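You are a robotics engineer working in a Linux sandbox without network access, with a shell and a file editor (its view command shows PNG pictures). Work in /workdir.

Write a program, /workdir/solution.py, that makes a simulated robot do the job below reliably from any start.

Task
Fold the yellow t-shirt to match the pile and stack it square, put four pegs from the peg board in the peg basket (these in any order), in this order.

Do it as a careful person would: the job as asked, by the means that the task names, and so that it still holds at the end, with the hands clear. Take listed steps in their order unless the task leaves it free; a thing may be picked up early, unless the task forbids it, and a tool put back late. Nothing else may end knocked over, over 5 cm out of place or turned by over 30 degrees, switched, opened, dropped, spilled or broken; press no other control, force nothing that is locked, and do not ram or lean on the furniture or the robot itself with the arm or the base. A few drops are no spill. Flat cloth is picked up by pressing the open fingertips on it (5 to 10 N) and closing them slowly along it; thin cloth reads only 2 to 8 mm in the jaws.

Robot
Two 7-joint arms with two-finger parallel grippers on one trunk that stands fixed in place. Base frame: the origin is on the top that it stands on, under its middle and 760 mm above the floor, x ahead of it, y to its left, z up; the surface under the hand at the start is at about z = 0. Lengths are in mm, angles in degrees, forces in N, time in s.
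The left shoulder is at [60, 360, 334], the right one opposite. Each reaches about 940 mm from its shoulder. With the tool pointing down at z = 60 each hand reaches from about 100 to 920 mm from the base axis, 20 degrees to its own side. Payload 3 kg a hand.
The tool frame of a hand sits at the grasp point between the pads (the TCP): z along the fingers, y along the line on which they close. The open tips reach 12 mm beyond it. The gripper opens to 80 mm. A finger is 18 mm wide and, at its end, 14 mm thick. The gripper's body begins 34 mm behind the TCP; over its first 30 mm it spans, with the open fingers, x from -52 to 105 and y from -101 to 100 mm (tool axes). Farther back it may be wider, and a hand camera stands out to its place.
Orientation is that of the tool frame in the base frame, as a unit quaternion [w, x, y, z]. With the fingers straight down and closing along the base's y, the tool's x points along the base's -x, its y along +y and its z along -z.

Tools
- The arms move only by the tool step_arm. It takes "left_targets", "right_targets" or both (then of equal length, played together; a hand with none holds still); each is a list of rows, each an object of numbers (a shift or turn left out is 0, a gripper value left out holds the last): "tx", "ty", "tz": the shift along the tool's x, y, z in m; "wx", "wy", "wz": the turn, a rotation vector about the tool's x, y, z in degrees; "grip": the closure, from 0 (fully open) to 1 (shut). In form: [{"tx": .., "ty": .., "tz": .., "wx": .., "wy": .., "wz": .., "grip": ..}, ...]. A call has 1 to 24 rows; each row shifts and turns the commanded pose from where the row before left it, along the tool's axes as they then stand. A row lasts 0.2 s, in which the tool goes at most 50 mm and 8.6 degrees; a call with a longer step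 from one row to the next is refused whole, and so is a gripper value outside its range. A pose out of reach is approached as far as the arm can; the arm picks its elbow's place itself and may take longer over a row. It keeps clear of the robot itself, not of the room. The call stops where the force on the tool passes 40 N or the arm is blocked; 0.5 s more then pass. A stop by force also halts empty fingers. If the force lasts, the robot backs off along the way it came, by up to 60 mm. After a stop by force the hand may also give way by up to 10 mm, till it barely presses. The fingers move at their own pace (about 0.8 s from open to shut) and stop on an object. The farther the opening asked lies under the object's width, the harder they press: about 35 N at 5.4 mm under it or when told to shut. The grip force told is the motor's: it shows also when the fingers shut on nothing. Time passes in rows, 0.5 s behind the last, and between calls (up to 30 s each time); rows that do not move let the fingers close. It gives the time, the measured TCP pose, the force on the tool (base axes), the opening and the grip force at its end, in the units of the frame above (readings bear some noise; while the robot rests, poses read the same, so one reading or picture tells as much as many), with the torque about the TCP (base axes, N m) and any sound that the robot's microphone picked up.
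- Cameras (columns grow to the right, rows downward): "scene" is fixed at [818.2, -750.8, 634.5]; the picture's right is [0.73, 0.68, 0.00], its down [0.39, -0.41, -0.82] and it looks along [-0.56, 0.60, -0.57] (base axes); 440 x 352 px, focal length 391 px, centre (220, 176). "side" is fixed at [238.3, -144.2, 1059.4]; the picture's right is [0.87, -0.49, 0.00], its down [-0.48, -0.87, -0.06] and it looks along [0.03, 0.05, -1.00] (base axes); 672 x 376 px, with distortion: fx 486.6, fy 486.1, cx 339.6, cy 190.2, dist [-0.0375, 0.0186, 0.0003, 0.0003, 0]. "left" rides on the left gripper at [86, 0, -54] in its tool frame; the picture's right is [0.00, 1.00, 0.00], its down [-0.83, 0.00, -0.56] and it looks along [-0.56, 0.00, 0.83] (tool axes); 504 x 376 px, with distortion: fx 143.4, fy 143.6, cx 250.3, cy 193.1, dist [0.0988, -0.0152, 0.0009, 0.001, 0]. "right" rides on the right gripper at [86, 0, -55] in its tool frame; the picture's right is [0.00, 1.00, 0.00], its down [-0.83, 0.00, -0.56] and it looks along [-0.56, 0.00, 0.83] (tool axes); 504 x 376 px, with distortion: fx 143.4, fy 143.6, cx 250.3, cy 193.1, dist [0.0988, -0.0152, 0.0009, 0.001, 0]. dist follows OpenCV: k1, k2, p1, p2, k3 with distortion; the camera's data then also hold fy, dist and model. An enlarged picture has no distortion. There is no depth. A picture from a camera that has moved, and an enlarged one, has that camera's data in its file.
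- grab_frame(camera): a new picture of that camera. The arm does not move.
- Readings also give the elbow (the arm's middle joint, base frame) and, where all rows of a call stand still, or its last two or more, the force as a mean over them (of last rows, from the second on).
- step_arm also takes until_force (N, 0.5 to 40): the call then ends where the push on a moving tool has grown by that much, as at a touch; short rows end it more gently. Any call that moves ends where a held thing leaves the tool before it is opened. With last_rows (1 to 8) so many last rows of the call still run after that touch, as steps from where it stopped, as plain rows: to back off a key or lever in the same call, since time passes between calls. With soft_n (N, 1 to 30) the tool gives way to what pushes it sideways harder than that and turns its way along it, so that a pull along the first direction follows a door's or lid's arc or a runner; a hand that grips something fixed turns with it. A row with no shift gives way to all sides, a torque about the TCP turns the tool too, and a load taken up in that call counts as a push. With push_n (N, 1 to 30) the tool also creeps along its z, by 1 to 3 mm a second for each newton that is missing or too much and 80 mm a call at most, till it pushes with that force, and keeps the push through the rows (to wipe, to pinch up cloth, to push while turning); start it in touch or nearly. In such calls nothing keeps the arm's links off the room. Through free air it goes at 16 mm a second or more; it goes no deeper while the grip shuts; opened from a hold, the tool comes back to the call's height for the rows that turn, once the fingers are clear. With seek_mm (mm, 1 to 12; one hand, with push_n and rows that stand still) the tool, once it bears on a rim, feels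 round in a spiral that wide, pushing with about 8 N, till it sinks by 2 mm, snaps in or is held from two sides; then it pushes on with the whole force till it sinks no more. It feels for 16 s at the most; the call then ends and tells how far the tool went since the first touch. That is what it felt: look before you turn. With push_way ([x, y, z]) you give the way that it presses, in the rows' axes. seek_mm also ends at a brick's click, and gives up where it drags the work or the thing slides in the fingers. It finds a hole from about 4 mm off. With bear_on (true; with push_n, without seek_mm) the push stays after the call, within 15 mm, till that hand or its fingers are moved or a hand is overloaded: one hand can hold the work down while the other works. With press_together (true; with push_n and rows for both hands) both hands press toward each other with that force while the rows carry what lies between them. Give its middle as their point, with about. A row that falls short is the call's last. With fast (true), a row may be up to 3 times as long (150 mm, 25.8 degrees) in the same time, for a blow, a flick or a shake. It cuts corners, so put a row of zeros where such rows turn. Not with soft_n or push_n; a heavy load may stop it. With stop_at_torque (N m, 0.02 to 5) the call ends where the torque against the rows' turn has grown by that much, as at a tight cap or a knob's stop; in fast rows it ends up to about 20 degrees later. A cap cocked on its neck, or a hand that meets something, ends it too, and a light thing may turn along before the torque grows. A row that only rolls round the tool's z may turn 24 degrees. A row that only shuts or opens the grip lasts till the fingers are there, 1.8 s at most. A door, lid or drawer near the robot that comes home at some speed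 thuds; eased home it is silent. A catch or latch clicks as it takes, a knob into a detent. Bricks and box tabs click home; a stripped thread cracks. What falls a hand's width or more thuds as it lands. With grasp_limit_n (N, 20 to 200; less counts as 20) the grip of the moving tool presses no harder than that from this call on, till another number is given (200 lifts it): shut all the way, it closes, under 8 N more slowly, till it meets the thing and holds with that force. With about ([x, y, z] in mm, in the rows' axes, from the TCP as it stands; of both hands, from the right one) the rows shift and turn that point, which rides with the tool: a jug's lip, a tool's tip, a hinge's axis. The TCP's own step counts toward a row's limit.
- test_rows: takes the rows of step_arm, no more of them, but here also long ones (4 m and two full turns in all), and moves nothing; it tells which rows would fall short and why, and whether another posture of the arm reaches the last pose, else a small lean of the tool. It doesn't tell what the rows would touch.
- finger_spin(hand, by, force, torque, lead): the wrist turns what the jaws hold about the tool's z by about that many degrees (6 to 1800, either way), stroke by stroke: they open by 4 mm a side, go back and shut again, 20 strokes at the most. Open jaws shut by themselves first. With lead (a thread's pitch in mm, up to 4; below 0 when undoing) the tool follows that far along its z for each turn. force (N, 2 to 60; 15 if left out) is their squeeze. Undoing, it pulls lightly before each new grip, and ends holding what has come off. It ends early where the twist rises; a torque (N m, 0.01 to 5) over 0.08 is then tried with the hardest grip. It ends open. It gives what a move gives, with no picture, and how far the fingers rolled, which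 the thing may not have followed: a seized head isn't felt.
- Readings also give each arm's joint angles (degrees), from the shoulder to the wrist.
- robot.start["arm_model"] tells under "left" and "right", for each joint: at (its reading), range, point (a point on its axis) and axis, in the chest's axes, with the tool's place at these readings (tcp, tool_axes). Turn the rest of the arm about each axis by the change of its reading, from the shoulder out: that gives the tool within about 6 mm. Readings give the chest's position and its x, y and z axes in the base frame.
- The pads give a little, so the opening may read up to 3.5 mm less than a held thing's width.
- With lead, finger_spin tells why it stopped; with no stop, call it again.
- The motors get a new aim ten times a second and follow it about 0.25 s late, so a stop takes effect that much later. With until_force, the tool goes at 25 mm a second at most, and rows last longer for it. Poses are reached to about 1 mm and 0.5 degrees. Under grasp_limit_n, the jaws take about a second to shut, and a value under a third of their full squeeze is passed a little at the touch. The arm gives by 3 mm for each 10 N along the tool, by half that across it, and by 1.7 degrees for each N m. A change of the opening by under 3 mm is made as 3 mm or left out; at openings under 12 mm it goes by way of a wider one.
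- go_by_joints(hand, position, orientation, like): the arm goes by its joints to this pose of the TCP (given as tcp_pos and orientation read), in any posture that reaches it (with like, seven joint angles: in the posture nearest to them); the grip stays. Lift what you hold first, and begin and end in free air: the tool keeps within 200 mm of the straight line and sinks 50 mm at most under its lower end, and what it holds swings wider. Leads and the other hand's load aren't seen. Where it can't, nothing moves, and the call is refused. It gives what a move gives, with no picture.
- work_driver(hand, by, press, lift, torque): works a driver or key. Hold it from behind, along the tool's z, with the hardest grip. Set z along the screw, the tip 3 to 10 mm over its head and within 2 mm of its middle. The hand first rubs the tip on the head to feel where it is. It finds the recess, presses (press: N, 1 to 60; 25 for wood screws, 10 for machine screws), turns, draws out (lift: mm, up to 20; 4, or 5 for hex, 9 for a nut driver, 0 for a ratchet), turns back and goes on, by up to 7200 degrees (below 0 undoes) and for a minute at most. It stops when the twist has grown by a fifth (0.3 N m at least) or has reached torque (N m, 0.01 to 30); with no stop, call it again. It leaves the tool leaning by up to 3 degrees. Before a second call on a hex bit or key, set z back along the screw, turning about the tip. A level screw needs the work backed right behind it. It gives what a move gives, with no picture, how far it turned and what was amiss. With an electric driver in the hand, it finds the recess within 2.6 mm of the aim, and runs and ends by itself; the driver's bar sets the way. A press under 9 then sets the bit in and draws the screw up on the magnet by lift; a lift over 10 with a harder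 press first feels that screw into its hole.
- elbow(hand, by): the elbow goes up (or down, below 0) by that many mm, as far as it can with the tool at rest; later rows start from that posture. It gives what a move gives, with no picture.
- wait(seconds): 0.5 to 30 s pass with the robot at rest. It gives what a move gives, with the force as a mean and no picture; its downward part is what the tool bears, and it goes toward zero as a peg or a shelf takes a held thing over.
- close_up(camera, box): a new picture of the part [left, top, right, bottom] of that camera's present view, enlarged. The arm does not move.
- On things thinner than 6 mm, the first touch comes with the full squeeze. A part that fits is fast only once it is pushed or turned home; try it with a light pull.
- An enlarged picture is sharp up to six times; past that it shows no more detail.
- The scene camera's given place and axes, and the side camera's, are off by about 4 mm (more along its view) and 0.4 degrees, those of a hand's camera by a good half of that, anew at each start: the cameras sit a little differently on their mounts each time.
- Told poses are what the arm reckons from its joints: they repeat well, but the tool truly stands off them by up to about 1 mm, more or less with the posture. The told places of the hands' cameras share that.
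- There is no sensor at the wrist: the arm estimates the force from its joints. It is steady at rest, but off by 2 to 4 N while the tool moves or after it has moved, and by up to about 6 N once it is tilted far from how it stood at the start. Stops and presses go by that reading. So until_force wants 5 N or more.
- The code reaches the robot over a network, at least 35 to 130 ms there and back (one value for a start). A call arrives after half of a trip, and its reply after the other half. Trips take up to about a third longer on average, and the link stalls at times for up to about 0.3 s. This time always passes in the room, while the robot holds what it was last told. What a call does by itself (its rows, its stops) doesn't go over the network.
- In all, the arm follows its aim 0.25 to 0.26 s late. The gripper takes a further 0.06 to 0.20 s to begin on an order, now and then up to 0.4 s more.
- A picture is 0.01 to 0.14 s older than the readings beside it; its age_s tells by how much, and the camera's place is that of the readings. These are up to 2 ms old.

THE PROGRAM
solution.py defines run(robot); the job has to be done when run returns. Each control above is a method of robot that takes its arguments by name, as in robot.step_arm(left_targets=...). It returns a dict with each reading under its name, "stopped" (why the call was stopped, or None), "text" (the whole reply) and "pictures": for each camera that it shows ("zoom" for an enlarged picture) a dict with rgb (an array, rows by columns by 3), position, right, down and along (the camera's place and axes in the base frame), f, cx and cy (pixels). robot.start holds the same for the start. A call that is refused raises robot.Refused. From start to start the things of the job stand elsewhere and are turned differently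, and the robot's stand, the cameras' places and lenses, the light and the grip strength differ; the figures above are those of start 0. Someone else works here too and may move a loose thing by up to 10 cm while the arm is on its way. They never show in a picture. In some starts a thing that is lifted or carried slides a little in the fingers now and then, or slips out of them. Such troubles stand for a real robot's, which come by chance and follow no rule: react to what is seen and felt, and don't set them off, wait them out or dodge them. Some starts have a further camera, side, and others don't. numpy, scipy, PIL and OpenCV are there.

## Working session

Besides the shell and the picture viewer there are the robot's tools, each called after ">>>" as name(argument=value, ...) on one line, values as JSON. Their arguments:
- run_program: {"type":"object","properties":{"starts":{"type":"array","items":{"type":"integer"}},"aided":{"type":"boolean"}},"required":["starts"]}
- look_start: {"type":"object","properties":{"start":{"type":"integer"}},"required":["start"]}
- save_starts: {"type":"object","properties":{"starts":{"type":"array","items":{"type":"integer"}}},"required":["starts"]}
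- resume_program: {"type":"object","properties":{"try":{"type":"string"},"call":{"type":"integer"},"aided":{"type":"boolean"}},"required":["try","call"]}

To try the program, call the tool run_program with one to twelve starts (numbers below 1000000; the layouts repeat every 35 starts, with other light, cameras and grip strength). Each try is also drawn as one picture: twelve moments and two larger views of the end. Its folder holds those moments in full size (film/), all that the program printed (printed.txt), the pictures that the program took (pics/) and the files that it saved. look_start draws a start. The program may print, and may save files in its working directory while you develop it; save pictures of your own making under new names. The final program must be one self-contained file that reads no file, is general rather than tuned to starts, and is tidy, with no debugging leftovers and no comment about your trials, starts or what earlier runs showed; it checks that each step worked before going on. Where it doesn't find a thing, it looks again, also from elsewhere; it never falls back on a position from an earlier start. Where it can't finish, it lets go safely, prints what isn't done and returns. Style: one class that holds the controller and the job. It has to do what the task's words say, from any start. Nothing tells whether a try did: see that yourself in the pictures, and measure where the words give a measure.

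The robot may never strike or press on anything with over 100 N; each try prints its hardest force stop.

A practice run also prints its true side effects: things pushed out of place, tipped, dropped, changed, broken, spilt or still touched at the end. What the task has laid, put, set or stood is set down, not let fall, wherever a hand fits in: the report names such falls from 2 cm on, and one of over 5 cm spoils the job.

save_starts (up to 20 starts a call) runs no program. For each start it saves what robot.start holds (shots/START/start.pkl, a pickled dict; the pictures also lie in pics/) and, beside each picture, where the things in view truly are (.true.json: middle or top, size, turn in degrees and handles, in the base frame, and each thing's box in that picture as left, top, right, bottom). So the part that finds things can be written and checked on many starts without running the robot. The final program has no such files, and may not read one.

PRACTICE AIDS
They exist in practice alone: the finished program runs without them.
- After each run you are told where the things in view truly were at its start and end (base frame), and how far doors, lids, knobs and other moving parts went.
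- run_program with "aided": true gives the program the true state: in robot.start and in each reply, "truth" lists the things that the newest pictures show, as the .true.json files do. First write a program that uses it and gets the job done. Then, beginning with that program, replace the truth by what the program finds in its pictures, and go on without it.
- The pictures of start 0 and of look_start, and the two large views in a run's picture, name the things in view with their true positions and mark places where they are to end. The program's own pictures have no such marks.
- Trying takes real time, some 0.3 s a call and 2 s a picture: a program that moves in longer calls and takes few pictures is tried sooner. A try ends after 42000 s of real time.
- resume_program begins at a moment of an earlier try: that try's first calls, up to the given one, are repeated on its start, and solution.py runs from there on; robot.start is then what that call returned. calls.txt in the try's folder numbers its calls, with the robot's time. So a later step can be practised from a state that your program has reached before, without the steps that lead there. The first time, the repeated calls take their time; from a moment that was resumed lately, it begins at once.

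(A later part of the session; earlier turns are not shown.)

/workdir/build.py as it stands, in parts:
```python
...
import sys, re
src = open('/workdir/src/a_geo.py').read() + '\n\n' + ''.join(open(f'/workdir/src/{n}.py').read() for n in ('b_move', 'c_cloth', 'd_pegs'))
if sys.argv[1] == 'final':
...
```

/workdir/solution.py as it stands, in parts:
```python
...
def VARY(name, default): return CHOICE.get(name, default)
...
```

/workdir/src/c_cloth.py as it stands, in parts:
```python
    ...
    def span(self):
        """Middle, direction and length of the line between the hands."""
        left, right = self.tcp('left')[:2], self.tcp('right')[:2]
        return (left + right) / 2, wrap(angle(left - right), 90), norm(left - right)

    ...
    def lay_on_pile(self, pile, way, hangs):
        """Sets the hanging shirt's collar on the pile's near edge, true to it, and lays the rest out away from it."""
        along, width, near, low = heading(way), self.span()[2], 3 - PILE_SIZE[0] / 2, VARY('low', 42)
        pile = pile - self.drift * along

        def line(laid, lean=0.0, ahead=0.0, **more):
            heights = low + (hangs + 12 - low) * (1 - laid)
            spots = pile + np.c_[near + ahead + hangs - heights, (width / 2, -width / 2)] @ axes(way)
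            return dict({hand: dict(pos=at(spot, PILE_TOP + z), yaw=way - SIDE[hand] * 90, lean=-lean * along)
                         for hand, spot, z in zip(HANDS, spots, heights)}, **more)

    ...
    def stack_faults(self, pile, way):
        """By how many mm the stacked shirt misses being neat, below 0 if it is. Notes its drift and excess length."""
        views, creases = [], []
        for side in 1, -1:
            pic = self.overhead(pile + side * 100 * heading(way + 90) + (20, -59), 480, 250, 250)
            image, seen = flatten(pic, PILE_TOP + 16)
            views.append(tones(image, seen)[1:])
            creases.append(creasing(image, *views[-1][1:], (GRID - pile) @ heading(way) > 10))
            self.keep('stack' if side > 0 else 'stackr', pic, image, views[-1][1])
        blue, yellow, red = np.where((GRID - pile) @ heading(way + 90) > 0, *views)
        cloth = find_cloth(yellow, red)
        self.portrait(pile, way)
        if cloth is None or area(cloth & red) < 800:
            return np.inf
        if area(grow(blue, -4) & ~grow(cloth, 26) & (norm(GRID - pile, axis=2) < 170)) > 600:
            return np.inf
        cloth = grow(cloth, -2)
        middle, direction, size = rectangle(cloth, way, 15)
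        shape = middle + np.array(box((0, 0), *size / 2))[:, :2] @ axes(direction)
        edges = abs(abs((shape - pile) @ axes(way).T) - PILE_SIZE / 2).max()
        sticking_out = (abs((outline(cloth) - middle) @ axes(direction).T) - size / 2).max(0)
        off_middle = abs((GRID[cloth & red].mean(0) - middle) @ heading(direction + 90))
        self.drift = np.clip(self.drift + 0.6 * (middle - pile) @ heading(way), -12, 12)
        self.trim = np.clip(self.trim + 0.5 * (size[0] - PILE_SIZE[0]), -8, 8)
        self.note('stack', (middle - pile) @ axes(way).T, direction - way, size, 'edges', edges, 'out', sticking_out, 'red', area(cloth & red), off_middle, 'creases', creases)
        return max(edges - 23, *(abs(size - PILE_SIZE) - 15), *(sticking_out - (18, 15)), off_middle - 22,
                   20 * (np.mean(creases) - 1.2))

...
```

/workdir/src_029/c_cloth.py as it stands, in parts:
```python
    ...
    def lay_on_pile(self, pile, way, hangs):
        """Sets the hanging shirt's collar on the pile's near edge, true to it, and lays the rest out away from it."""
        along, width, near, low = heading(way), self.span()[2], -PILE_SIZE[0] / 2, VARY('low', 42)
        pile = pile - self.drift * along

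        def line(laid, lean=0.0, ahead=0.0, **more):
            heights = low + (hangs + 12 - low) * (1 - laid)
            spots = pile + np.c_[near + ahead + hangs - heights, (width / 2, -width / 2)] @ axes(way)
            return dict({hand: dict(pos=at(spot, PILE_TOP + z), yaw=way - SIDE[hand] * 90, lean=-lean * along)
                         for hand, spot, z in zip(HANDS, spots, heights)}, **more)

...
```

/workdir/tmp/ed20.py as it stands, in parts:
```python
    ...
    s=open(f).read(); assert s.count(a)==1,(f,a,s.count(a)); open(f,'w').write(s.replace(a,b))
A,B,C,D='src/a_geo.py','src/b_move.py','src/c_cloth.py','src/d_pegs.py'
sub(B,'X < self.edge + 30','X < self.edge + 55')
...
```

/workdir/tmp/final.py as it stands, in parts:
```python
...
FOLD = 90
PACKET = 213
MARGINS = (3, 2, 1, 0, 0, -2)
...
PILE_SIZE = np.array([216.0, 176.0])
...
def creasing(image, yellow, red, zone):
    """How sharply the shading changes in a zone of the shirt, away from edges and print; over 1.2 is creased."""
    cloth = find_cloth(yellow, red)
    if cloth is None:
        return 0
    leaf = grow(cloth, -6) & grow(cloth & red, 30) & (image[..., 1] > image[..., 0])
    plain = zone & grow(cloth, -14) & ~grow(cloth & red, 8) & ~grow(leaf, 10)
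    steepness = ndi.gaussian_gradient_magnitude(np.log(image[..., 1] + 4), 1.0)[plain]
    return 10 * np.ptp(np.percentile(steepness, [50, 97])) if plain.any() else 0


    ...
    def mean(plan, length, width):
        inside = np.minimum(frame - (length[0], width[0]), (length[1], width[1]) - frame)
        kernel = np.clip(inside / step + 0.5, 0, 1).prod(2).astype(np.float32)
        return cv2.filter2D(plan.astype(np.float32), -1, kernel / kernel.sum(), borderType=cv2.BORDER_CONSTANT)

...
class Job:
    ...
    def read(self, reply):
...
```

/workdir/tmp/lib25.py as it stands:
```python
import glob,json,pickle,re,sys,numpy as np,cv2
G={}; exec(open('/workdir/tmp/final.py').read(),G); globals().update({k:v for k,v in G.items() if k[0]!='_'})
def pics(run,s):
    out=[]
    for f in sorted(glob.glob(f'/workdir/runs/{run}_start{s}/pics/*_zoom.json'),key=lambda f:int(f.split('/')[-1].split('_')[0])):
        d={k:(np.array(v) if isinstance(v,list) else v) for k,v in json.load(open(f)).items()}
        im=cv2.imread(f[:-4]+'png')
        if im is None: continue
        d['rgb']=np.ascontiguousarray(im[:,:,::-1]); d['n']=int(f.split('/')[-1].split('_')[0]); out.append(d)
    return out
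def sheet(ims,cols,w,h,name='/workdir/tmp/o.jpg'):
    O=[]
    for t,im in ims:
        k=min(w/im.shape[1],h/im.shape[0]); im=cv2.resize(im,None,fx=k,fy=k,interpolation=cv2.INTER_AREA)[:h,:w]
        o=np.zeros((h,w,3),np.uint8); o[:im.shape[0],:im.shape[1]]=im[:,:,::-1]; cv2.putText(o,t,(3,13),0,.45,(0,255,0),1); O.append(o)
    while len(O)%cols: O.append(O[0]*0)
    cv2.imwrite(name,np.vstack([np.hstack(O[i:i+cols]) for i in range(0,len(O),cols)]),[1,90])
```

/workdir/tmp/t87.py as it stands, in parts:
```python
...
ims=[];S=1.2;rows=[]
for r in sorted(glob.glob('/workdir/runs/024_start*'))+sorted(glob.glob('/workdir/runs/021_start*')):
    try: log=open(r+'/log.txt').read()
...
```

>>> run_program(starts=[126,128,129,130,120,132,133,107,113,123,131,134], aided=true)

```text
start 126: the program ran to its end; ended at 194 s after 86 calls; force stops 0; side effects: none; picture: runs/031_start126/film.png
truly, at the start (base frame, mm): yellow t-shirt middle [378.0, 25.0, 30.0], its own corners (two of the hem, then the upper outer ends) [[362.0, -13.0, 1.0], [359.0, 39.0, 1.0], [358.0, 137.0, 1.0], [437.0, -16.0, 1.0]], the middle of its top edge [364.0, 43.0, 46.0], 20% lying open; peg middle [312.0, -292.0, 18.0], turned 84.0 degrees; peg basket top [525.0, -323.0, 5.0], turned 83.0 degrees; peg middle [260.0, -379.0, 8.0], turned -14.0 degrees; peg middle [357.0, -299.0, 18.0], turned 79.0 degrees; peg middle [403.0, -305.0, 18.0], turned 86.0 degrees; peg basket middle [525.0, -323.0, 25.0], turned 83.0 degrees; peg board middle [334.0, -295.0, 5.0], turned 82.0 degrees
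truly, at the end (base frame, mm): yellow t-shirt middle [399.0, 388.0, 67.0], its own corners (two of the hem, then the upper outer ends) [[327.0, 308.0, 56.0], [299.0, 383.0, 57.0], [348.0, 442.0, 71.0], [346.0, 367.0, 60.0]], the middle of its top edge [285.0, 377.0, 57.0], 26% lying open; peg middle [312.0, -292.0, 18.0], turned 84.0 degrees; peg basket top [525.0, -323.0, 5.0], turned 83.0 degrees; peg middle [260.0, -379.0, 8.0], turned -14.0 degrees; peg middle [357.0, -299.0, 18.0], turned 79.0 degrees; peg middle [403.0, -305.0, 18.0], turned 86.0 degrees; peg board middle [334.0, -295.0, 5.0], turned 82.0 degrees; peg basket middle [525.0, -323.0, 25.0], turned 83.0 degrees
truly, parts that move: wooden tea box lid turns from 0 (shut) to 105 (open) degrees: -0 at the start, -0 to -0 on the way, -0 at the end

start 128: the program ran to its end; ended at 197 s after 90 calls; force stops 0; side effects: none; picture: runs/031_start128/film.png
truly, at the start (base frame, mm): yellow t-shirt middle [378.0, -75.0, 30.0], its own corners (two of the hem, then the upper outer ends) [[362.0, -113.0, 1.0], [359.0, -61.0, 1.0], [358.0, 37.0, 1.0], [437.0, -116.0, 1.0]], the middle of its top edge [364.0, -57.0, 46.0], 20% lying open; peg middle [316.0, -394.0, 18.0], turned 78.0 degrees; peg basket top [545.0, -413.0, 5.0], turned 94.0 degrees; peg middle [283.0, -373.0, 18.0], turned -105.0 degrees; peg middle [414.0, -370.0, 18.0], turned 65.0 degrees; peg middle [360.0, -405.0, 18.0], turned 73.0 degrees; peg basket middle [545.0, -413.0, 25.0], turned 94.0 degrees; peg board middle [338.0, -400.0, 5.0], turned 76.0 degrees
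truly, at the end (base frame, mm): yellow t-shirt middle [395.0, 345.0, 70.0], its own corners (two of the hem, then the upper outer ends) [[342.0, 289.0, 59.0], [307.0, 376.0, 58.0], [363.0, 415.0, 79.0], [373.0, 298.0, 81.0]], the middle of its top edge [283.0, 357.0, 53.0], 27% lying open; peg middle [316.0, -394.0, 18.0], turned 78.0 degrees; peg basket top [545.0, -413.0, 5.0], turned 94.0 degrees; peg middle [283.0, -373.0, 18.0], turned -105.0 degrees; peg middle [414.0, -370.0, 18.0], turned 65.0 degrees; peg middle [360.0, -405.0, 18.0], turned 73.0 degrees; peg board middle [338.0, -400.0, 5.0], turned 76.0 degrees; peg basket middle [545.0, -413.0, 25.0], turned 94.0 degrees
truly, parts that move: wooden tea box lid turns from 0 (shut) to 105 (open) degrees: -0 at the start, -0 to -0 on the way, -0 at the end

start 129: the program ran to its end; ended at 196 s after 89 calls; force stops 0; side effects: none; picture: runs/031_start129/film.png
truly, at the start (base frame, mm): yellow t-shirt middle [318.0, -22.0, 30.0], its own corners (two of the hem, then the upper outer ends) [[389.0, -15.0, 2.0], [334.0, -21.0, 1.0], [282.0, 79.0, 1.0], [378.0, -98.0, 1.0]], the middle of its top edge [231.0, 4.0, 4.0], 20% lying open; peg middle [218.0, -322.0, 18.0], turned -72.0 degrees; peg basket top [489.0, -353.0, 5.0], turned 83.0 degrees; peg middle [370.0, -338.0, 18.0], turned 98.0 degrees; peg middle [278.0, -344.0, 18.0], turned 96.0 degrees; peg middle [324.0, -341.0, 18.0], turned 91.0 degrees; peg basket middle [489.0, -353.0, 25.0], turned 83.0 degrees; peg board middle [301.0, -343.0, 5.0], turned 94.0 degrees
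truly, at the end (base frame, mm): yellow t-shirt middle [381.0, 350.0, 67.0], its own corners (two of the hem, then the upper outer ends) [[326.0, 267.0, 58.0], [293.0, 346.0, 56.0], [296.0, 403.0, 79.0], [346.0, 316.0, 61.0]], the middle of its top edge [280.0, 288.0, 53.0], 28% lying open; peg middle [218.0, -322.0, 18.0], turned -72.0 degrees; peg basket top [489.0, -353.0, 5.0], turned 83.0 degrees; peg middle [370.0, -338.0, 18.0], turned 98.0 degrees; peg middle [278.0, -344.0, 18.0], turned 96.0 degrees; peg middle [324.0, -341.0, 18.0], turned 91.0 degrees; peg basket middle [489.0, -353.0, 25.0], turned 83.0 degrees; peg board middle [301.0, -343.0, 5.0], turned 94.0 degrees
truly, parts that move: wooden tea box lid turns from 0 (shut) to 105 (open) degrees: -0 at the start, -0 to -0 on the way, -0 at the end

start 130: the program ran to its end; ended at 194 s after 84 calls; force stops 0; side effects: none; picture: runs/031_start130/film.png
truly, at the start (base frame, mm): yellow t-shirt middle [368.0, -72.0, 30.0], its own corners (two of the hem, then the upper outer ends) [[439.0, -65.0, 2.0], [384.0, -71.0, 1.0], [332.0, 29.0, 1.0], [428.0, -148.0, 1.0]], the middle of its top edge [281.0, -46.0, 4.0], 20% lying open; peg middle [244.0, -369.0, 18.0], turned 145.0 degrees; peg basket top [538.0, -414.0, 5.0], turned 102.0 degrees; peg middle [402.0, -351.0, 18.0], turned 99.0 degrees; peg middle [356.0, -354.0, 18.0], turned 92.0 degrees; peg middle [311.0, -358.0, 18.0], turned 97.0 degrees; peg basket middle [538.0, -414.0, 25.0], turned 102.0 degrees; peg board middle [334.0, -356.0, 5.0], turned 95.0 degrees
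truly, at the end (base frame, mm): yellow t-shirt middle [424.0, 313.0, 67.0], its own corners (two of the hem, then the upper outer ends) [[323.0, 258.0, 57.0], [310.0, 345.0, 58.0], [387.0, 403.0, 62.0], [428.0, 280.0, 63.0]], the middle of its top edge [318.0, 302.0, 55.0], 26% lying open; peg middle [244.0, -369.0, 18.0], turned 145.0 degrees; peg basket top [538.0, -414.0, 5.0], turned 102.0 degrees; peg middle [402.0, -351.0, 18.0], turned 99.0 degrees; peg middle [356.0, -354.0, 18.0], turned 92.0 degrees; peg middle [311.0, -358.0, 18.0], turned 97.0 degrees; peg board middle [334.0, -356.0, 5.0], turned 95.0 degrees; peg basket middle [538.0, -414.0, 25.0], turned 102.0 degrees
truly, parts that move: wooden tea box lid turns from 0 (shut) to 105 (open) degrees: -0 at the start, -0 to -0 on the way, -0 at the end

start 120: the program ran to its end; ended at 167 s after 77 calls; force stops 0; side effects: none; picture: runs/031_start120/film.png
truly, at the start (base frame, mm): yellow t-shirt middle [368.0, -22.0, 30.0], its own corners (two of the hem, then the upper outer ends) [[439.0, -15.0, 2.0], [384.0, -21.0, 1.0], [332.0, 79.0, 1.0], [428.0, -98.0, 1.0]], the middle of its top edge [281.0, 4.0, 4.0], 20% lying open; peg middle [381.0, -391.0, 18.0], turned 0.0 degrees; peg basket top [533.0, -360.0, 5.0], turned 89.0 degrees; peg middle [278.0, -372.0, 18.0], turned -99.0 degrees; peg middle [366.0, -325.0, 18.0], turned 87.0 degrees; peg middle [320.0, -324.0, 18.0], turned 92.0 degrees; peg board middle [343.0, -325.0, 5.0], turned 90.0 degrees; peg basket middle [533.0, -360.0, 25.0], turned 89.0 degrees
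truly, at the end (base frame, mm): yellow t-shirt middle [435.0, 322.0, 69.0], its own corners (two of the hem, then the upper outer ends) [[333.0, 302.0, 53.0], [358.0, 376.0, 56.0], [404.0, 378.0, 88.0], [403.0, 286.0, 76.0]], the middle of its top edge [342.0, 367.0, 54.0], 24% lying open; peg middle [381.0, -391.0, 18.0], turned 0.0 degrees; peg basket top [533.0, -360.0, 5.0], turned 89.0 degrees; peg middle [278.0, -372.0, 18.0], turned -99.0 degrees; peg middle [366.0, -325.0, 18.0], turned 87.0 degrees; peg middle [320.0, -324.0, 18.0], turned 92.0 degrees; peg board middle [343.0, -325.0, 5.0], turned 90.0 degrees; peg basket middle [533.0, -360.0, 25.0], turned 89.0 degrees
truly, parts that move: wooden tea box lid turns from 0 (shut) to 105 (open) degrees: -0 at the start, -0 to -0 on the way, -0 at the end

start 132: the program ran to its end; ended at 231 s after 101 calls; force stops 0; side effects: none; picture: runs/031_start132/film.png
truly, at the start (base frame, mm): yellow t-shirt middle [386.0, -47.0, 30.0], its own corners (two of the hem, then the upper outer ends) [[315.0, -55.0, 2.0], [370.0, -49.0, 1.0], [422.0, -149.0, 1.0], [326.0, 28.0, 1.0]], the middle of its top edge [473.0, -74.0, 4.0], 20% lying open; peg middle [248.0, -374.0, 16.0], turned -117.0 degrees; peg basket top [541.0, -412.0, 5.0], turned 95.0 degrees; peg middle [415.0, -383.0, 18.0], turned 99.0 degrees; peg middle [324.0, -391.0, 18.0], turned 97.0 degrees; peg middle [369.0, -387.0, 18.0], turned 92.0 degrees; peg basket middle [541.0, -412.0, 25.0], turned 95.0 degrees; peg board middle [346.0, -389.0, 5.0], turned 95.0 degrees; folded blue t-shirt middle [387.0, 281.0, 41.0], turned 83.0 degrees; folded white t-shirt middle [386.0, 292.0, 20.0], turned 81.0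 degrees; linen board middle [387.0, 283.0, 5.0], turned 82.0 degrees
truly, at the end (base frame, mm): yellow t-shirt middle [383.0, 280.0, 69.0], its own corners (two of the hem, then the upper outer ends) [[287.0, 226.0, 60.0], [364.0, 349.0, 53.0], [331.0, 371.0, 53.0], [388.0, 231.0, 62.0]], the middle of its top edge [271.0, 282.0, 51.0], 29% lying open; peg middle [248.0, -374.0, 16.0], turned -117.0 degrees; peg basket top [541.0, -412.0, 5.0], turned 95.0 degrees; peg middle [415.0, -383.0, 18.0], turned 99.0 degrees; peg middle [324.0, -391.0, 18.0], turned 97.0 degrees; peg middle [369.0, -387.0, 18.0], turned 92.0 degrees; peg board middle [346.0, -389.0, 5.0], turned 95.0 degrees; peg basket middle [541.0, -412.0, 25.0], turned 95.0 degrees
truly, parts that move: wooden tea box lid turns from 0 (shut) to 105 (open) degrees: -0 at the start, -0 to -0 on the way, -0 at the end

start 133: the program ran to its end; ended at 240 s after 118 calls; force stops 0; side effects: none; picture: runs/031_start133/film.png
truly, at the start (base frame, mm): yellow t-shirt middle [386.0, -47.0, 30.0], its own corners (two of the hem, then the upper outer ends) [[315.0, -55.0, 2.0], [370.0, -49.0, 1.0], [422.0, -149.0, 1.0], [326.0, 28.0, 1.0]], the middle of its top edge [473.0, -74.0, 4.0], 20% lying open; peg middle [405.0, -428.0, 18.0], turned 78.0 degrees; peg basket top [538.0, -405.0, 5.0], turned 94.0 degrees; peg middle [316.0, -403.0, 18.0], turned 76.0 degrees; peg middle [272.0, -390.0, 18.0], turned 69.0 degrees; peg middle [361.0, -416.0, 18.0], turned 71.0 degrees; peg board middle [339.0, -409.0, 5.0], turned 74.0 degrees; peg basket middle [538.0, -405.0, 25.0], turned 94.0 degrees
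truly, at the end (base frame, mm): yellow t-shirt middle [415.0, 276.0, 68.0], its own corners (two of the hem, then the upper outer ends) [[334.0, 259.0, 54.0], [356.0, 319.0, 56.0], [387.0, 333.0, 67.0], [358.0, 293.0, 61.0]], the middle of its top edge [284.0, 287.0, 53.0], 28% lying open; peg middle [405.0, -428.0, 18.0], turned 78.0 degrees; peg basket top [538.0, -405.0, 5.0], turned 94.0 degrees; peg middle [316.0, -403.0, 18.0], turned 76.0 degrees; peg middle [272.0, -390.0, 18.0], turned 69.0 degrees; peg middle [361.0, -416.0, 18.0], turned 71.0 degrees; peg board middle [339.0, -409.0, 5.0], turned 74.0 degrees; peg basket middle [538.0, -405.0, 25.0], turned 94.0 degrees
truly, parts that move: wooden tea box lid turns from 0 (shut) to 105 (open) degrees: -0 at the start, -0 to -0 on the way, -0 at the end

start 107: the program ran to its end; ended at 207 s after 86 calls; force stops 0; side effects: none; picture: runs/031_start107/film.png
truly, at the start (base frame, mm): yellow t-shirt middle [386.0, -47.0, 30.0], its own corners (two of the hem, then the upper outer ends) [[315.0, -55.0, 2.0], [370.0, -49.0, 1.0], [422.0, -149.0, 1.0], [326.0, 28.0, 1.0]], the middle of its top edge [473.0, -74.0, 4.0], 20% lying open; peg middle [248.0, -344.0, 16.0], turned -82.0 degrees; peg basket top [553.0, -372.0, 5.0], turned 89.0 degrees; peg middle [314.0, -383.0, 18.0], turned 56.0 degrees; peg middle [322.0, -506.0, 8.0], turned 147.0 degrees; peg middle [351.0, -410.0, 18.0], turned 51.0 degrees; peg board middle [332.0, -396.0, 5.0], turned 54.0 degrees; peg basket middle [553.0, -372.0, 25.0], turned 89.0 degrees; folded blue t-shirt middle [391.0, 307.0, 41.0], turned 89.0 degrees; folded white t-shirt middle [389.0, 314.0, 20.0], turned 87.0 degrees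; linen board middle [391.0, 310.0, 5.0], turned 88.0 degrees
truly, at the end (base frame, mm): yellow t-shirt middle [404.0, 312.0, 69.0], its own corners (two of the hem, then the upper outer ends) [[317.0, 242.0, 58.0], [358.0, 385.0, 53.0], [366.0, 357.0, 62.0], [376.0, 281.0, 64.0]], the middle of its top edge [280.0, 325.0, 53.0], 29% lying open; peg middle [248.0, -344.0, 16.0], turned -82.0 degrees; peg basket top [553.0, -372.0, 5.0], turned 89.0 degrees; peg middle [314.0, -383.0, 18.0], turned 56.0 degrees; peg middle [322.0, -506.0, 8.0], turned 147.0 degrees; peg middle [351.0, -410.0, 18.0], turned 51.0 degrees; peg board middle [332.0, -396.0, 5.0], turned 54.0 degrees; peg basket middle [553.0, -372.0, 25.0], turned 89.0 degrees
truly, parts that move: wooden tea box lid turns from 0 (shut) to 105 (open) degrees: -0 at the start, -0 to -0 on the way, -0 at the end

start 113: the program ran to its end; ended at 193 s after 92 calls; force stops 0; side effects: none; picture: runs/031_start113/film.png
truly, at the start (base frame, mm): yellow t-shirt middle [386.0, -47.0, 30.0], its own corners (two of the hem, then the upper outer ends) [[315.0, -55.0, 2.0], [370.0, -49.0, 1.0], [422.0, -149.0, 1.0], [326.0, 28.0, 1.0]], the middle of its top edge [473.0, -74.0, 4.0], 20% lying open; peg middle [316.0, -388.0, 18.0], turned 90.0 degrees; peg basket top [540.0, -375.0, 5.0], turned 100.0 degrees; peg middle [270.0, -386.0, 18.0], turned 83.0 degrees; peg middle [407.0, -391.0, 18.0], turned 92.0 degrees; peg middle [361.0, -389.0, 18.0], turned 85.0 degrees; peg board middle [338.0, -388.0, 5.0], turned 88.0 degrees; peg basket middle [540.0, -375.0, 25.0], turned 100.0 degrees
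truly, at the end (base frame, mm): yellow t-shirt middle [411.0, 316.0, 70.0], its own corners (two of the hem, then the upper outer ends) [[299.0, 300.0, 62.0], [347.0, 357.0, 53.0], [350.0, 338.0, 63.0], [362.0, 277.0, 75.0]], the middle of its top edge [303.0, 331.0, 53.0], 24% lying open; peg middle [316.0, -388.0, 18.0], turned 90.0 degrees; peg basket top [540.0, -375.0, 5.0], turned 100.0 degrees; peg middle [270.0, -386.0, 18.0], turned 83.0 degrees; peg middle [407.0, -391.0, 18.0], turned 92.0 degrees; peg middle [361.0, -389.0, 18.0], turned 85.0 degrees; peg board middle [338.0, -388.0, 5.0], turned 88.0 degrees; peg basket middle [540.0, -375.0, 25.0], turned 100.0 degrees
truly, parts that move: wooden tea box lid turns from 0 (shut) to 105 (open) degrees: -0 at the start, -0 to -0 on the way, -0 at the end

start 123: the program ran to its end; ended at 190 s after 86 calls; force stops 0; side effects: none; picture: runs/031_start123/film.png
truly, at the start (base frame, mm): yellow t-shirt middle [368.0, -72.0, 30.0], its own corners (two of the hem, then the upper outer ends) [[439.0, -65.0, 2.0], [384.0, -71.0, 1.0], [332.0, 29.0, 1.0], [428.0, -148.0, 1.0]], the middle of its top edge [281.0, -46.0, 4.0], 20% lying open; peg middle [318.0, -367.0, 18.0], turned 85.0 degrees; peg basket top [536.0, -387.0, 5.0], turned 89.0 degrees; peg middle [247.0, -355.0, 17.0], turned -119.0 degrees; peg middle [409.0, -377.0, 18.0], turned 87.0 degrees; peg middle [364.0, -372.0, 18.0], turned 80.0 degrees; peg board middle [341.0, -369.0, 5.0], turned 83.0 degrees; peg basket middle [536.0, -387.0, 25.0], turned 89.0 degrees; folded blue t-shirt middle [387.0, 327.0, 41.0], turned 76.0 degrees
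truly, at the end (base frame, mm): yellow t-shirt middle [397.0, 328.0, 68.0], its own corners (two of the hem, then the upper outer ends) [[298.0, 295.0, 55.0], [341.0, 376.0, 57.0], [344.0, 387.0, 75.0], [378.0, 334.0, 75.0]], the middle of its top edge [279.0, 364.0, 51.0], 27% lying open; peg middle [318.0, -367.0, 18.0], turned 85.0 degrees; peg basket top [536.0, -387.0, 5.0], turned 89.0 degrees; peg middle [247.0, -355.0, 17.0], turned -119.0 degrees; peg middle [409.0, -377.0, 18.0], turned 87.0 degrees; peg middle [364.0, -372.0, 18.0], turned 80.0 degrees; peg board middle [341.0, -369.0, 5.0], turned 83.0 degrees; peg basket middle [536.0, -387.0, 25.0], turned 89.0 degrees
truly, parts that move: wooden tea box lid turns from 0 (shut) to 105 (open) degrees: -0 at the start, -0 to -0 on the way, -0 at the end

start 131: the program ran to its end; ended at 218 s after 108 calls; force stops 0; side effects: none; picture: runs/031_start131/film.png
truly, at the start (base frame, mm): yellow t-shirt middle [376.0, 56.0, 30.0], its own corners (two of the hem, then the upper outer ends) [[392.0, 93.0, 1.0], [395.0, 41.0, 1.0], [396.0, -57.0, 1.0], [317.0, 96.0, 1.0]], the middle of its top edge [390.0, 37.0, 46.0], 20% lying open; peg middle [322.0, -297.0, 18.0], turned 96.0 degrees; peg basket top [549.0, -271.0, 5.0], turned 87.0 degrees; peg middle [368.0, -294.0, 18.0], turned 91.0 degrees; peg middle [276.0, -300.0, 18.0], turned 89.0 degrees; peg middle [429.0, -259.0, 18.0], turned 108.0 degrees; peg board middle [345.0, -296.0, 5.0], turned 94.0 degrees; peg basket middle [549.0, -271.0, 25.0], turned 87.0 degrees
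truly, at the end (base frame, mm): yellow t-shirt middle [395.0, 395.0, 67.0], its own corners (two of the hem, then the upper outer ends) [[329.0, 354.0, 54.0], [364.0, 460.0, 56.0], [343.0, 426.0, 61.0], [325.0, 355.0, 68.0]], the middle of its top edge [280.0, 443.0, 33.0], 30% lying open; peg middle [322.0, -297.0, 18.0], turned 96.0 degrees; peg basket top [549.0, -271.0, 5.0], turned 87.0 degrees; peg middle [368.0, -294.0, 18.0], turned 91.0 degrees; peg middle [276.0, -300.0, 18.0], turned 89.0 degrees; peg middle [429.0, -259.0, 18.0], turned 108.0 degrees; peg board middle [345.0, -296.0, 5.0], turned 94.0 degrees; peg basket middle [549.0, -271.0, 25.0], turned 87.0 degrees
truly, parts that move: wooden tea box lid turns from 0 (shut) to 105 (open) degrees: -0 at the start, -0 to -0 on the way, -0 at the end

start 134: the program ran to its end; ended at 196 s after 80 calls; force stops 0; side effects: child tee is still touched; picture: runs/031_start134/film.png
truly, at the start (base frame, mm): yellow t-shirt middle [378.0, -75.0, 30.0], its own corners (two of the hem, then the upper outer ends) [[362.0, -113.0, 1.0], [359.0, -61.0, 1.0], [358.0, 37.0, 1.0], [437.0, -116.0, 1.0]], the middle of its top edge [364.0, -57.0, 46.0], 20% lying open; peg middle [308.0, -368.0, 18.0], turned 108.0 degrees; peg basket top [543.0, -423.0, 5.0], turned 88.0 degrees; peg middle [346.0, -460.0, 14.0], turned -117.0 degrees; peg middle [416.0, -349.0, 18.0], turned -91.0 degrees; peg middle [352.0, -356.0, 18.0], turned 103.0 degrees; peg basket middle [543.0, -423.0, 25.0], turned 88.0 degrees; peg board middle [330.0, -362.0, 5.0], turned 106.0 degrees
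truly, at the end (base frame, mm): yellow t-shirt middle [417.0, -38.0, 4.0], its own corners (two of the hem, then the upper outer ends) [[177.0, -155.0, 4.0], [229.0, 160.0, 11.0], [584.0, 153.0, 11.0], [465.0, -267.0, 1.0]], the middle of its top edge [608.0, -77.0, 2.0], 96% lying open; peg middle [308.0, -368.0, 18.0], turned 108.0 degrees; peg basket top [543.0, -423.0, 5.0], turned 88.0 degrees; peg middle [346.0, -460.0, 14.0], turned -117.0 degrees; peg middle [416.0, -349.0, 18.0], turned -91.0 degrees; peg middle [352.0, -356.0, 18.0], turned 103.0 degrees; folded blue t-shirt middle [401.0, 309.0, 41.0], turned 82.0 degrees; linen board middle [401.0, 311.0, 5.0], turned 81.0 degrees; folded white t-shirt middle [400.0, 320.0, 20.0], turned 81.0 degrees; peg board middle [330.0, -362.0, 5.0], turned 106.0 degrees; peg basket middle [543.0, -423.0, 25.0], turned 88.0 degrees
crash
```

```bash
cd /workdir; for s in 126 128 129 130 120 132 133 107 113 123 131 134; do echo "== $s"; grep -E "^ *(spots|stack|collar end|RESULT|lean|TROUBLE|MISSED) " runs/031_start$s/log.txt | sed -E "s/spots \{.*\} //" | cut -c1-170; done; tail -25 runs/031_start134/log.txt | cut -c1-220; sed -e "s#sorted(glob.glob('/workdir/runs/024_start\*'))+sorted(glob.glob('/workdir/runs/021_start\*'))#sorted(glob.glob('/workdir/runs/031_start*'))#" tmp/t87.py > tmp/t88.py; python3 tmp/t88.py
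```

```text
== 126
    sides [55.9, -68.2] ends [-219.2, -212.0] far 221.7 length 437.4
    sides [68.9, -73.4] ends [-102.3, -104.4] far 105.3 length 208.7
    lean 15 low 42.0 hangs [221.9, 224.1] near -105.0
    collar end [104.0, 76.0] [-106.0, -115.0]
    collar end [92.0, 82.0] [-106.0, -116.0]
    stack [15.3, 8.3] -1.5 [212.1, 175.5] edges 19.6 out [12.8, 10.2] red 2792.0 9.2 creases [0.64, 0.42]
    RESULT -3.4
== 128
    sides [61.4, -70.6] ends [-214.0, -212.8] far 218.5 length 431.9
    sides [70.4, -73.6] ends [-107.1, -106.2] far 113.9 length 220.6
    lean 10 low 42.0 hangs [223.4, 222.6] near -105.0
    collar end [98.0, 70.0] [-126.0, -122.0]
    collar end [86.0, 84.0] [-119.0, -112.0]
    stack [3.6, 4.9] -4.5 [209.2, 179.4] edges 14.5 out [11.6, 14.4] red 2704.0 11.6 creases [0.95, 0.59]
    RESULT -0.56
== 129
    MISSED ['left']
    sides [63.5, -68.5] ends [-213.4, -212.2] far 223.6 length 436.4
    sides [71.6, -72.4] ends [-104.4, -103.1] far 106.6 length 210.3
    lean 35 low 42.0 hangs [223.7, 222.3] near -105.0
    collar end [62.0, 84.0] [-126.0, -114.0]
    collar end [72.0, 86.0] [-120.0, -114.0]
    stack [3.8, -0.2] 3.5 [218.0, 185.3] edges 11.4 out [12.4, 14.0] red 3048.0 4.1 creases [1.3, 0.92]
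    RESULT -0.98
== 130
    MISSED ['left']
    sides [58.3, -66.5] ends [-215.6, -209.7] far 220.0 length 432.7
    sides [71.2, -71.8] ends [-103.2, -103.4] far 112.1 length 215.4
    lean 10 low 42.0 hangs [222.9, 223.1] near -105.0
    collar end [92.0, 86.0] [-96.0, -105.0]
    stack [26.9, -2.8] 5.5 [196.7, 182.9] edges 45.8 out [9.1, 18.0] red 2304.0 3.9 creases [1.08, 0.68]
    RESULT 22.8
== 120
    sides [50.7, -73.3] ends [-213.7, -215.1] far 219.7 length 434.2
    sides [69.7, -70.7] ends [-107.5, -105.4] far 111.8 length 218.3
    lean 0 low 42.0 hangs [224.0, 222.0] near -105.0
    collar end [80.0, 78.0] [-122.0, -128.0]
    stack [7.1, -7.3] 1.0 [200.0, 170.8] edges 16.6 out [15.0, 7.4] red 2720.0 9.7 creases [0.94, 0.71]
    RESULT 0.99
== 132
    sides [68.8, -63.2] ends [-212.5, -216.1] far 224.5 length 438.8
    sides [74.1, -69.9] ends [-107.5, -106.0] far 115.3 length 222.1
    MISSED ['left']
    MISSED ['left']
    lean 10 low 42.0 hangs [224.8, 223.3] near -105.0
    collar end [110.0, 102.0] [-113.0, -112.0]
    stack [-9.6, 4.7] 6.5 [206.4, 202.8] edges 29.1 out [9.7, 14.0] red 2976.0 14.7 creases [0.26, 0.26]
    RESULT 11.8
== 133
    MISSED ['left']
    sides [54.0, -70.0] ends [-223.5, -215.4] far 220.6 length 440.1
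    MISSED ['right']
    sides [70.7, -67.1] ends [-108.3, -101.2] far 115.5 length 220.2
    lean 5 low 42.0 hangs [226.5, 219.5] near -105.0
    collar end [86.0, 102.0] [-119.0, -114.0]
    collar end [86.0, 96.0] [-112.0, -108.0]
    stack [9.1, -6.3] 2.0 [227.6, 175.8] edges 18.0 out [10.3, 11.5] red 2880.0 5.8 creases [0.43, 0.39]
    RESULT -3.4
== 107
    sides [62.5, -67.3] ends [-217.3, -216.6] far 221.3 length 438.2
    sides [71.8, -72.2] ends [-100.7, -98.4] far 107.8 length 207.4
    lean 10 low 42.0 hangs [224.1, 221.9] near -105.0
    collar end [94.0, 84.0] [-108.0, -116.0]
    stack [1.61, 1.4] -4.5 [222.7, 183.1] edges 13.4 out [8.4, 16.7] red 2856.0 4.0 creases [0.61, 0.36]
    RESULT 1.66
== 113
    sides [65.2, -58.8] ends [-214.0, -219.1] far 222.6 length 439.2
    sides [69.3, -69.0] ends [-101.7, -98.9] far 107.6 length 207.9
    MISSED ['left']
    MISSED ['left']
    lean 10 low 42.0 hangs [224.4, 221.6] near -105.0
    collar end [92.0, 78.0] [-121.0, -122.0]
    stack [21.0, -1.8] -7.5 [200.4, 171.6] edges 40.9 out [7.5, 9.4] red 1500.0 0.2 creases [0.51, 0.47]
    RESULT 17.9
== 123
    sides [57.8, -66.2] ends [-210.5, -213.6] far 218.8 length 430.8
    sides [68.8, -70.7] ends [-102.8, -102.0] far 105.0 length 207.4
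    MISSED ['left']
    lean 5 low 42.0 hangs [223.4, 222.6] near -105.0
    collar end [76.0, 82.0] [-112.0, -110.0]
    stack [-0.02, -0.73] -1.0 [220.4, 173.5] edges 3.9 out [7.4, 7.3] red 2976.0 3.1 creases [0.3, 0.29]
    RESULT -7.7
== 131
    sides [66.5, -64.0] ends [-214.8, -214.1] far 220.0 length 434.4
    sides [70.6, -73.4] ends [-102.9, -106.0] far 115.2 length 219.6
    lean 15 low 42.0 hangs [221.5, 224.5] near -105.0
    collar end [100.0, 74.0] [-124.0, -122.0]
    collar end [90.0, 78.0] [-123.0, -120.0]
    stack [-5.7, -2.4] 1.0 [226.3, 182.1] edges 12.4 out [11.3, 8.9] red 2900.0 5.7 creases [0.19, 0.21]
    RESULT -4.7
== 134
    TROUBLE stopped in row 20 (left hand): the held thing left the tool; the commanded pose is now the measured one carry>go>play
    TROUBLE the cloth has slipped open_out>shake>lay_by_hem>carry>check_hold
    pair [272.0, 82.0] [296.0, -230.0] unlike 0.13 300.0 {'hem': [277.9, -73.1], 'way': 3.9, 'length': 330.3, 'width': 324.0, 'skew': 4, 'misfit': 2.8}
    pair [296.0, -230.0] [544.0, -254.0] unlike 0.40 nan {'hem': [432.2, -227.2], 'way': 93.3, 'length': 322.6, 'width': 310.0, 'skew': 38, 'misfit': 5.4}
    look ['sleeves'] red 0.0 leaf 0.0 hem {'corners': [[272.0, 82.0], [296.0, -230.0]], 'way': 364.4, 'hung': True}
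    whole 312.9 324.0 322.0
    keep 09_hem [[291.0, -232.0, 2.0], [270.0, 85.0, 5.0], [581.0, 177.0, 29.0], [591.0, -246.0, 9.0]] [608.0, -53.0, 2.0] 0.74 47.0
    lay at 216.0 0 -10
[2004|181.7] pinch 5 L 281 74 140 (2 -1 -0) F -1 2 1 w29.9 g0 j-8/14 R 363 -218 141 (1 -0 -1) F 1 -3 1 w29.8 g0 j-24/68
[2009|183.4] pinch 5 L 284 72 22 (-0 1 -0) F 0 1 -0 w29.9 g0 j18/3 R 305 -219 22 (-1 -0 -0) F -0 -2 1 w29.8 g0 j-18/149
[2030|184.9] nip {'push_n': 5} 5 L 283 72 15 (0 0 8) F -1 0 3 w29.9 g0 j20/1 R 305 -220 16 (0 1 6) F 0 -1 3 w29.8 g0 j-19/154
    EASE ['left', 'right']
[2054|187.1] nip 2 L 284 73 16 (-0 -1 1) F -0 0 4 w2.2 g41 j19/1 R 305 -220 17 (0 0 1) F -0 -2 -0 w3.3 g41 j-19/153
[2091|190.6] hoist 10 L 597 83 484 (-1 -1 2) F 0 2 -1 w2.2 g41 j8/3 R 545 -206 485 (-0 -1 -0) F -1 -1 -2 w3.3 g41 j20/122
[2132|195.3] carry 20 L 241 143 27 (1 1 -1) F -0 0 -0 w2.2 g41 j11/5 R 191 -143 26 (-1 -2 0) F 0 -2 -1 w3.2 g41 j-27/121
[2140|196.4] put_down 1 L 241 144 27 (0 -0 0) F -0 0 -0 w30.2 g0 j11/5 R 191 -143 26 (-0 0 -0) F 0 -2 -2 w30.2 g0 j-27/121
    Traceback (most recent call last):
  File "solution.py", line 1518, in run
    try: main(j)
         ~~~~^^^
  File "solution.py", line 1505, in main
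    cloth, shape = j.open_out()
                   ~~~~~~~~~~^^
  File "solution.py", line 1019, in open_out
    raise RuntimeError('the shirt does not come open')
RuntimeError: the shirt does not come open

31_start107 body [223. 183.] hull [235. 205.] true sides [168. 171. 196. 196.] z [57. 82. 78. 64.] top 96.0 cz 69.0 neck [-110.   16.] 53.0 own v [-72. -33. -25. -14.]
31_start113 body [200. 172.] hull [214. 185.] true sides [153. 177. 181. 185.] z [79. 66. 72. 69.] top 102.0 cz 70.0 neck [-80.   1.] 53.0 own v [-81. -38. -33. -16.]
31_start120 body [200. 171.] hull [219. 183.] true sides [152. 169. 185. 197.] z [63. 71. 67. 73.] top 99.0 cz 69.0 neck [-88.  12.] 54.0 own v [-78. -75. -31.  -6.]
31_start123 body [220. 173.] hull [230. 182.] true sides [156. 158. 202. 222.] z [56. 83. 72. 53.] top 92.0 cz 68.0 neck [-113.   12.] 51.0 own v [-79. -55. -54.  -9.]
31_start126 body [212. 175.] hull [229. 194.] true sides [160. 176. 196. 206.] z [59. 71. 74. 79.] top 92.0 cz 67.0 neck [-90.  31.] 57.0 own v [-70. -74. -10. -34.]
31_start128 body [209. 179.] hull [229. 200.] true sides [161. 172. 179. 208.] z [60. 62. 69. 79.] top 97.0 cz 70.0 neck [-103.   19.] 53.0 own v [-47. -78. -20. -15.]
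31_start129 body [218. 185.] hull [239. 204.] true sides [146. 162. 209. 227.] z [50. 58. 73. 87.] top 95.0 cz 67.0 neck [-106.    4.] 53.0 own v [-77. -65. -33. -35.]
31_start130 body [197. 183.] hull [208. 204.] true sides [164. 171. 194. 197.] z [88. 60. 69. 64.] top 102.0 cz 67.0 neck [-76.   3.] 55.0 own v [-76. -79.   4.  31.]
31_start131 body [226. 182.] hull [245. 195.] true sides [164. 177. 221. 224.] z [46. 64. 68. 43.] top 90.0 cz 67.0 neck [-123.   -6.] 33.0 own v [-42. -53. -59. -46.]
31_start132 body [206. 203.] hull [223. 222.] true sides [165. 184. 196. 197.] z [63. 64. 74. 48.] top 92.0 cz 69.0 neck [-115.  -17.] 51.0 own v [-92. -31. -67.   8.]
31_start133 body [228. 176.] hull [241. 195.] true sides [160. 179. 201. 214.] z [58. 78. 73. 62.] top 93.0 cz 68.0 neck [-103.  -20.] 53.0 own v [-48. -40. -13. -32.]
```

View /workdir/tmp/o.jpg

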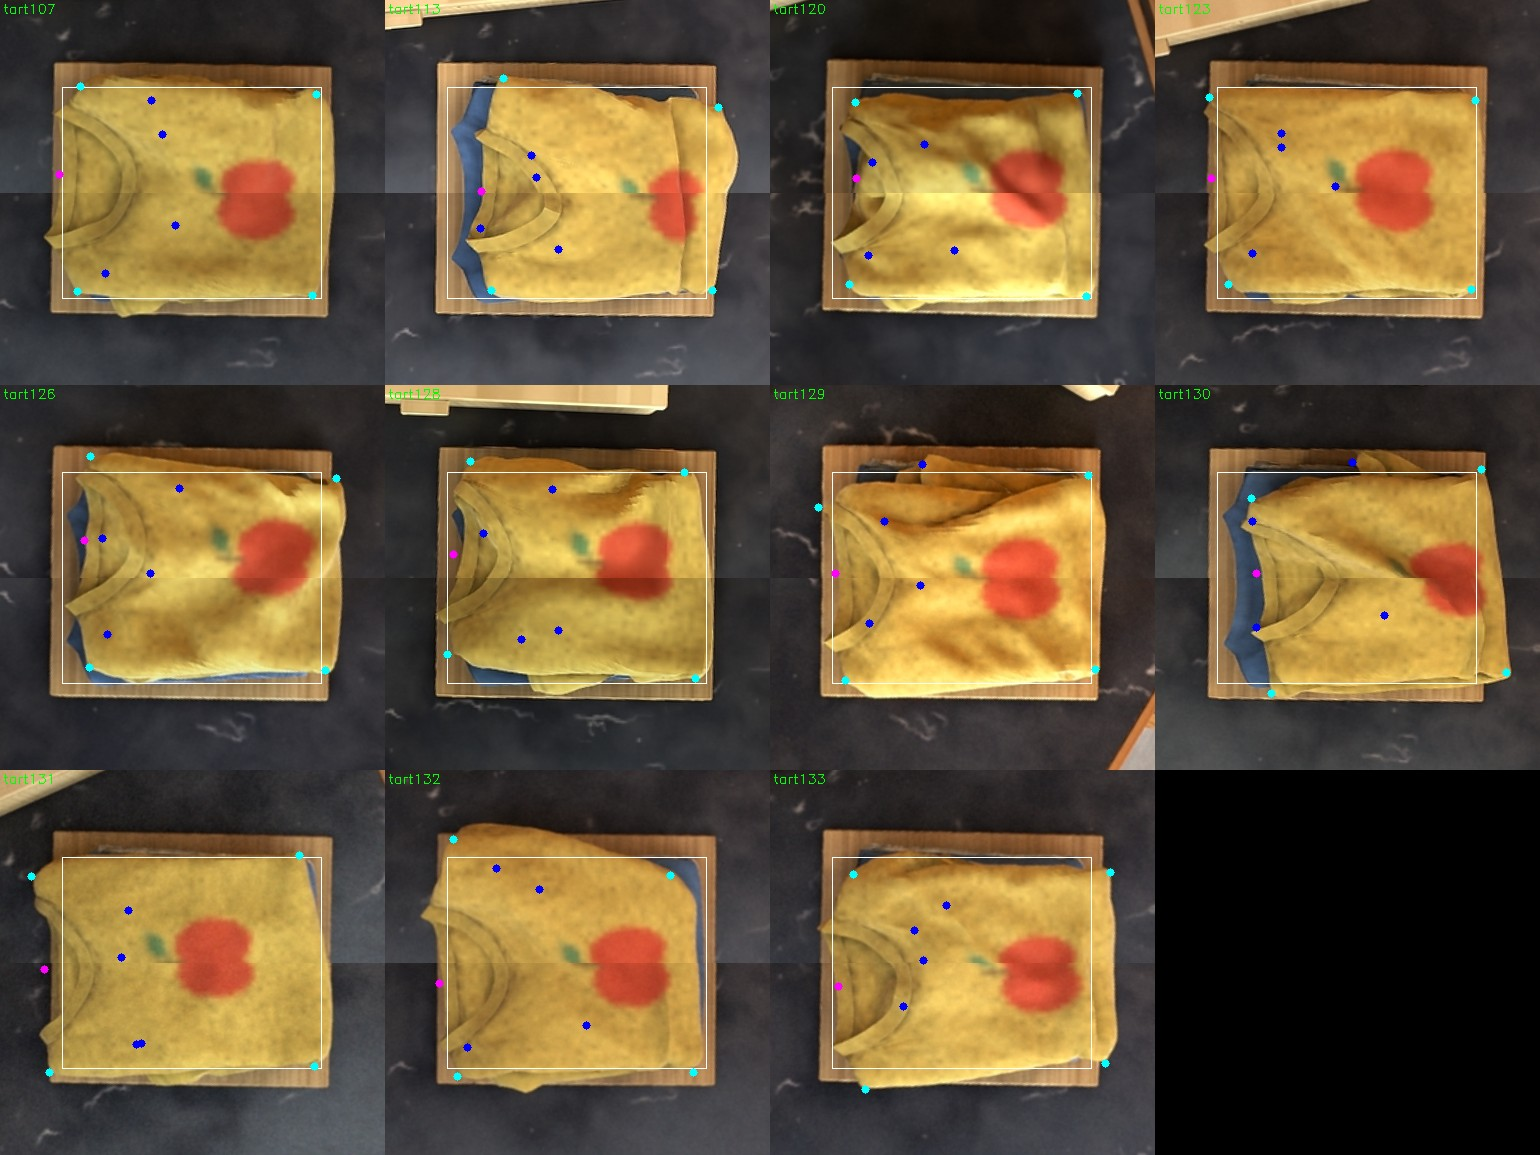

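```bash
cd /workdir; python3 - <<'E'
def sub(f,*pairs):
    s=open(f).read()
    for a,b in pairs:
        assert s.count(a)==1,(f,a,s.count(a)); s=s.replace(a,b)
    open(f,'w').write(s)
sub('src/a_geo.py',('PACKET = 213','PACKET = 218'),('over 1.2 is creased','over 1 is creased'))
sub('src/c_cloth.py',("self.span()[2], 3 - PILE_SIZE[0] / 2, VARY","self.span()[2], -PILE_SIZE[0] / 2, VARY"),
 ("(size[0] - PILE_SIZE[0]), -8, 8)","(size[0] - PILE_SIZE[0]), -5, 5)"),
 ("20 * (np.mean(creases) - 1.2))","20 * (np.mean(creases) - 1))"))
E
python3 build.py final tmp/final.py; python3 tmp/t83.py 2>&1 | tail -12; python3 build.py final; cp solution.py keep/final_032.py; rm -rf src_032; cp -r src src_032; awk 'length>120' solution.py; grep -nE "VARY|self\.(note|keep|blame|portrait|zoom)\(|truth|open\(" solution.py; grep -c '^class ' solution.py; diff keep/final_030.py solution.py | grep '^>' ; python3 -m pyflakes solution.py 2>&1 | head -5; tail -22 solution.py
```

```text
1374 lines
112 1.8 -2.1 | 112 18.3 -5.7 | 112 10.1 -8.8 | 112 6.3 -7.9 | 
115 -4.7 9.7 | 115 2.6 4.2 | 115 3.0 7.8 | 115 -1.1 4.7 | 115 -3.2 6.3 | 
122 8.4 2.5 | 122 5.2 5.8 | 122 7.9 2.4 | 122 -1.7 4.6 | 122 3.7 8.8 | 
[{'right': array([500., -40., 300.]), 'speed': 40}, {'left': array([462., 369., 300.]), 'right': array([438., 231., 300.]), 'speed': 81.0}]
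(array([449.99996652, 299.9999984 ]), 80.00007558870345, np.float64(140.00002909370195))
True [] 5
1374 lines
1
> FOLD = 90
> PACKET = 218
> PILE_SIZE = np.array([216.0, 176.0])
>     """How sharply the shading changes in a zone of the shirt, away from edges and print; over 1 is creased."""
>         self.mid = self.toe = self.drift = self.trim = 0.0
>                 if seen[grow(pile, 6)].all() and abs(size - PILE_SIZE + 10).max() < 25:
>         """Folds the hem up onto the back, as far as the collar."""
>         run = (2 * (ahead - PACKET + self.trim - 15), aside) @ axes(way)
>         hem_past_collar = np.clip(lengths.mean() + 6 - PACKET + self.trim, 0, 14)
>         return lengths - hem_past_collar + 16
>         return np.mean(tips) + PILE_SIZE[0] / 2, (sides[0] - sides[1]) / 2 if 130 < sum(sides) < 225 else 0
>         self.clear(left=over(20, 160, 0)['left'])
>         self.go(over(20, PILE_TOP + 46, 120), over(109, PILE_TOP + 41, 70), over(124, 170, 200))
>         """By how many mm the stacked shirt misses being neat, below 0 if it is. Notes its drift and excess length."""
>         self.trim = np.clip(self.trim + 0.5 * (size[0] - PILE_SIZE[0]), -5, 5)
>         return max(edges - 23, *(abs(size - PILE_SIZE) - 15), *(sticking_out - (18, 15)), off_middle - 22,
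>                    20 * (np.mean(creases) - 1))
python3.13: No module named pyflakes

    def run(self):
        """Does the two steps in their order and leaves the hands clear; prints what is not done."""
        try:
            if not self.fold_shirt():
                print('Not done: the shirt does not lie neatly on the pile.')
        except RuntimeError as trouble:
            print(f'Not done: the shirt is not stacked ({trouble}).')
        try:
            count = self.basket_pegs() if self.edge else 0
            if count < 4:
                print(f'Not done: only {count} of the four pegs were set down in the basket.')
        except RuntimeError as trouble:
            print(f'Not done: the pegs are not all in the basket ({trouble}).')
        try:
            self.clear()
        except RuntimeError as trouble:
            print(f'Not done: the hands are not parked ({trouble}).')


def run(robot):
    Job(robot).run()
```

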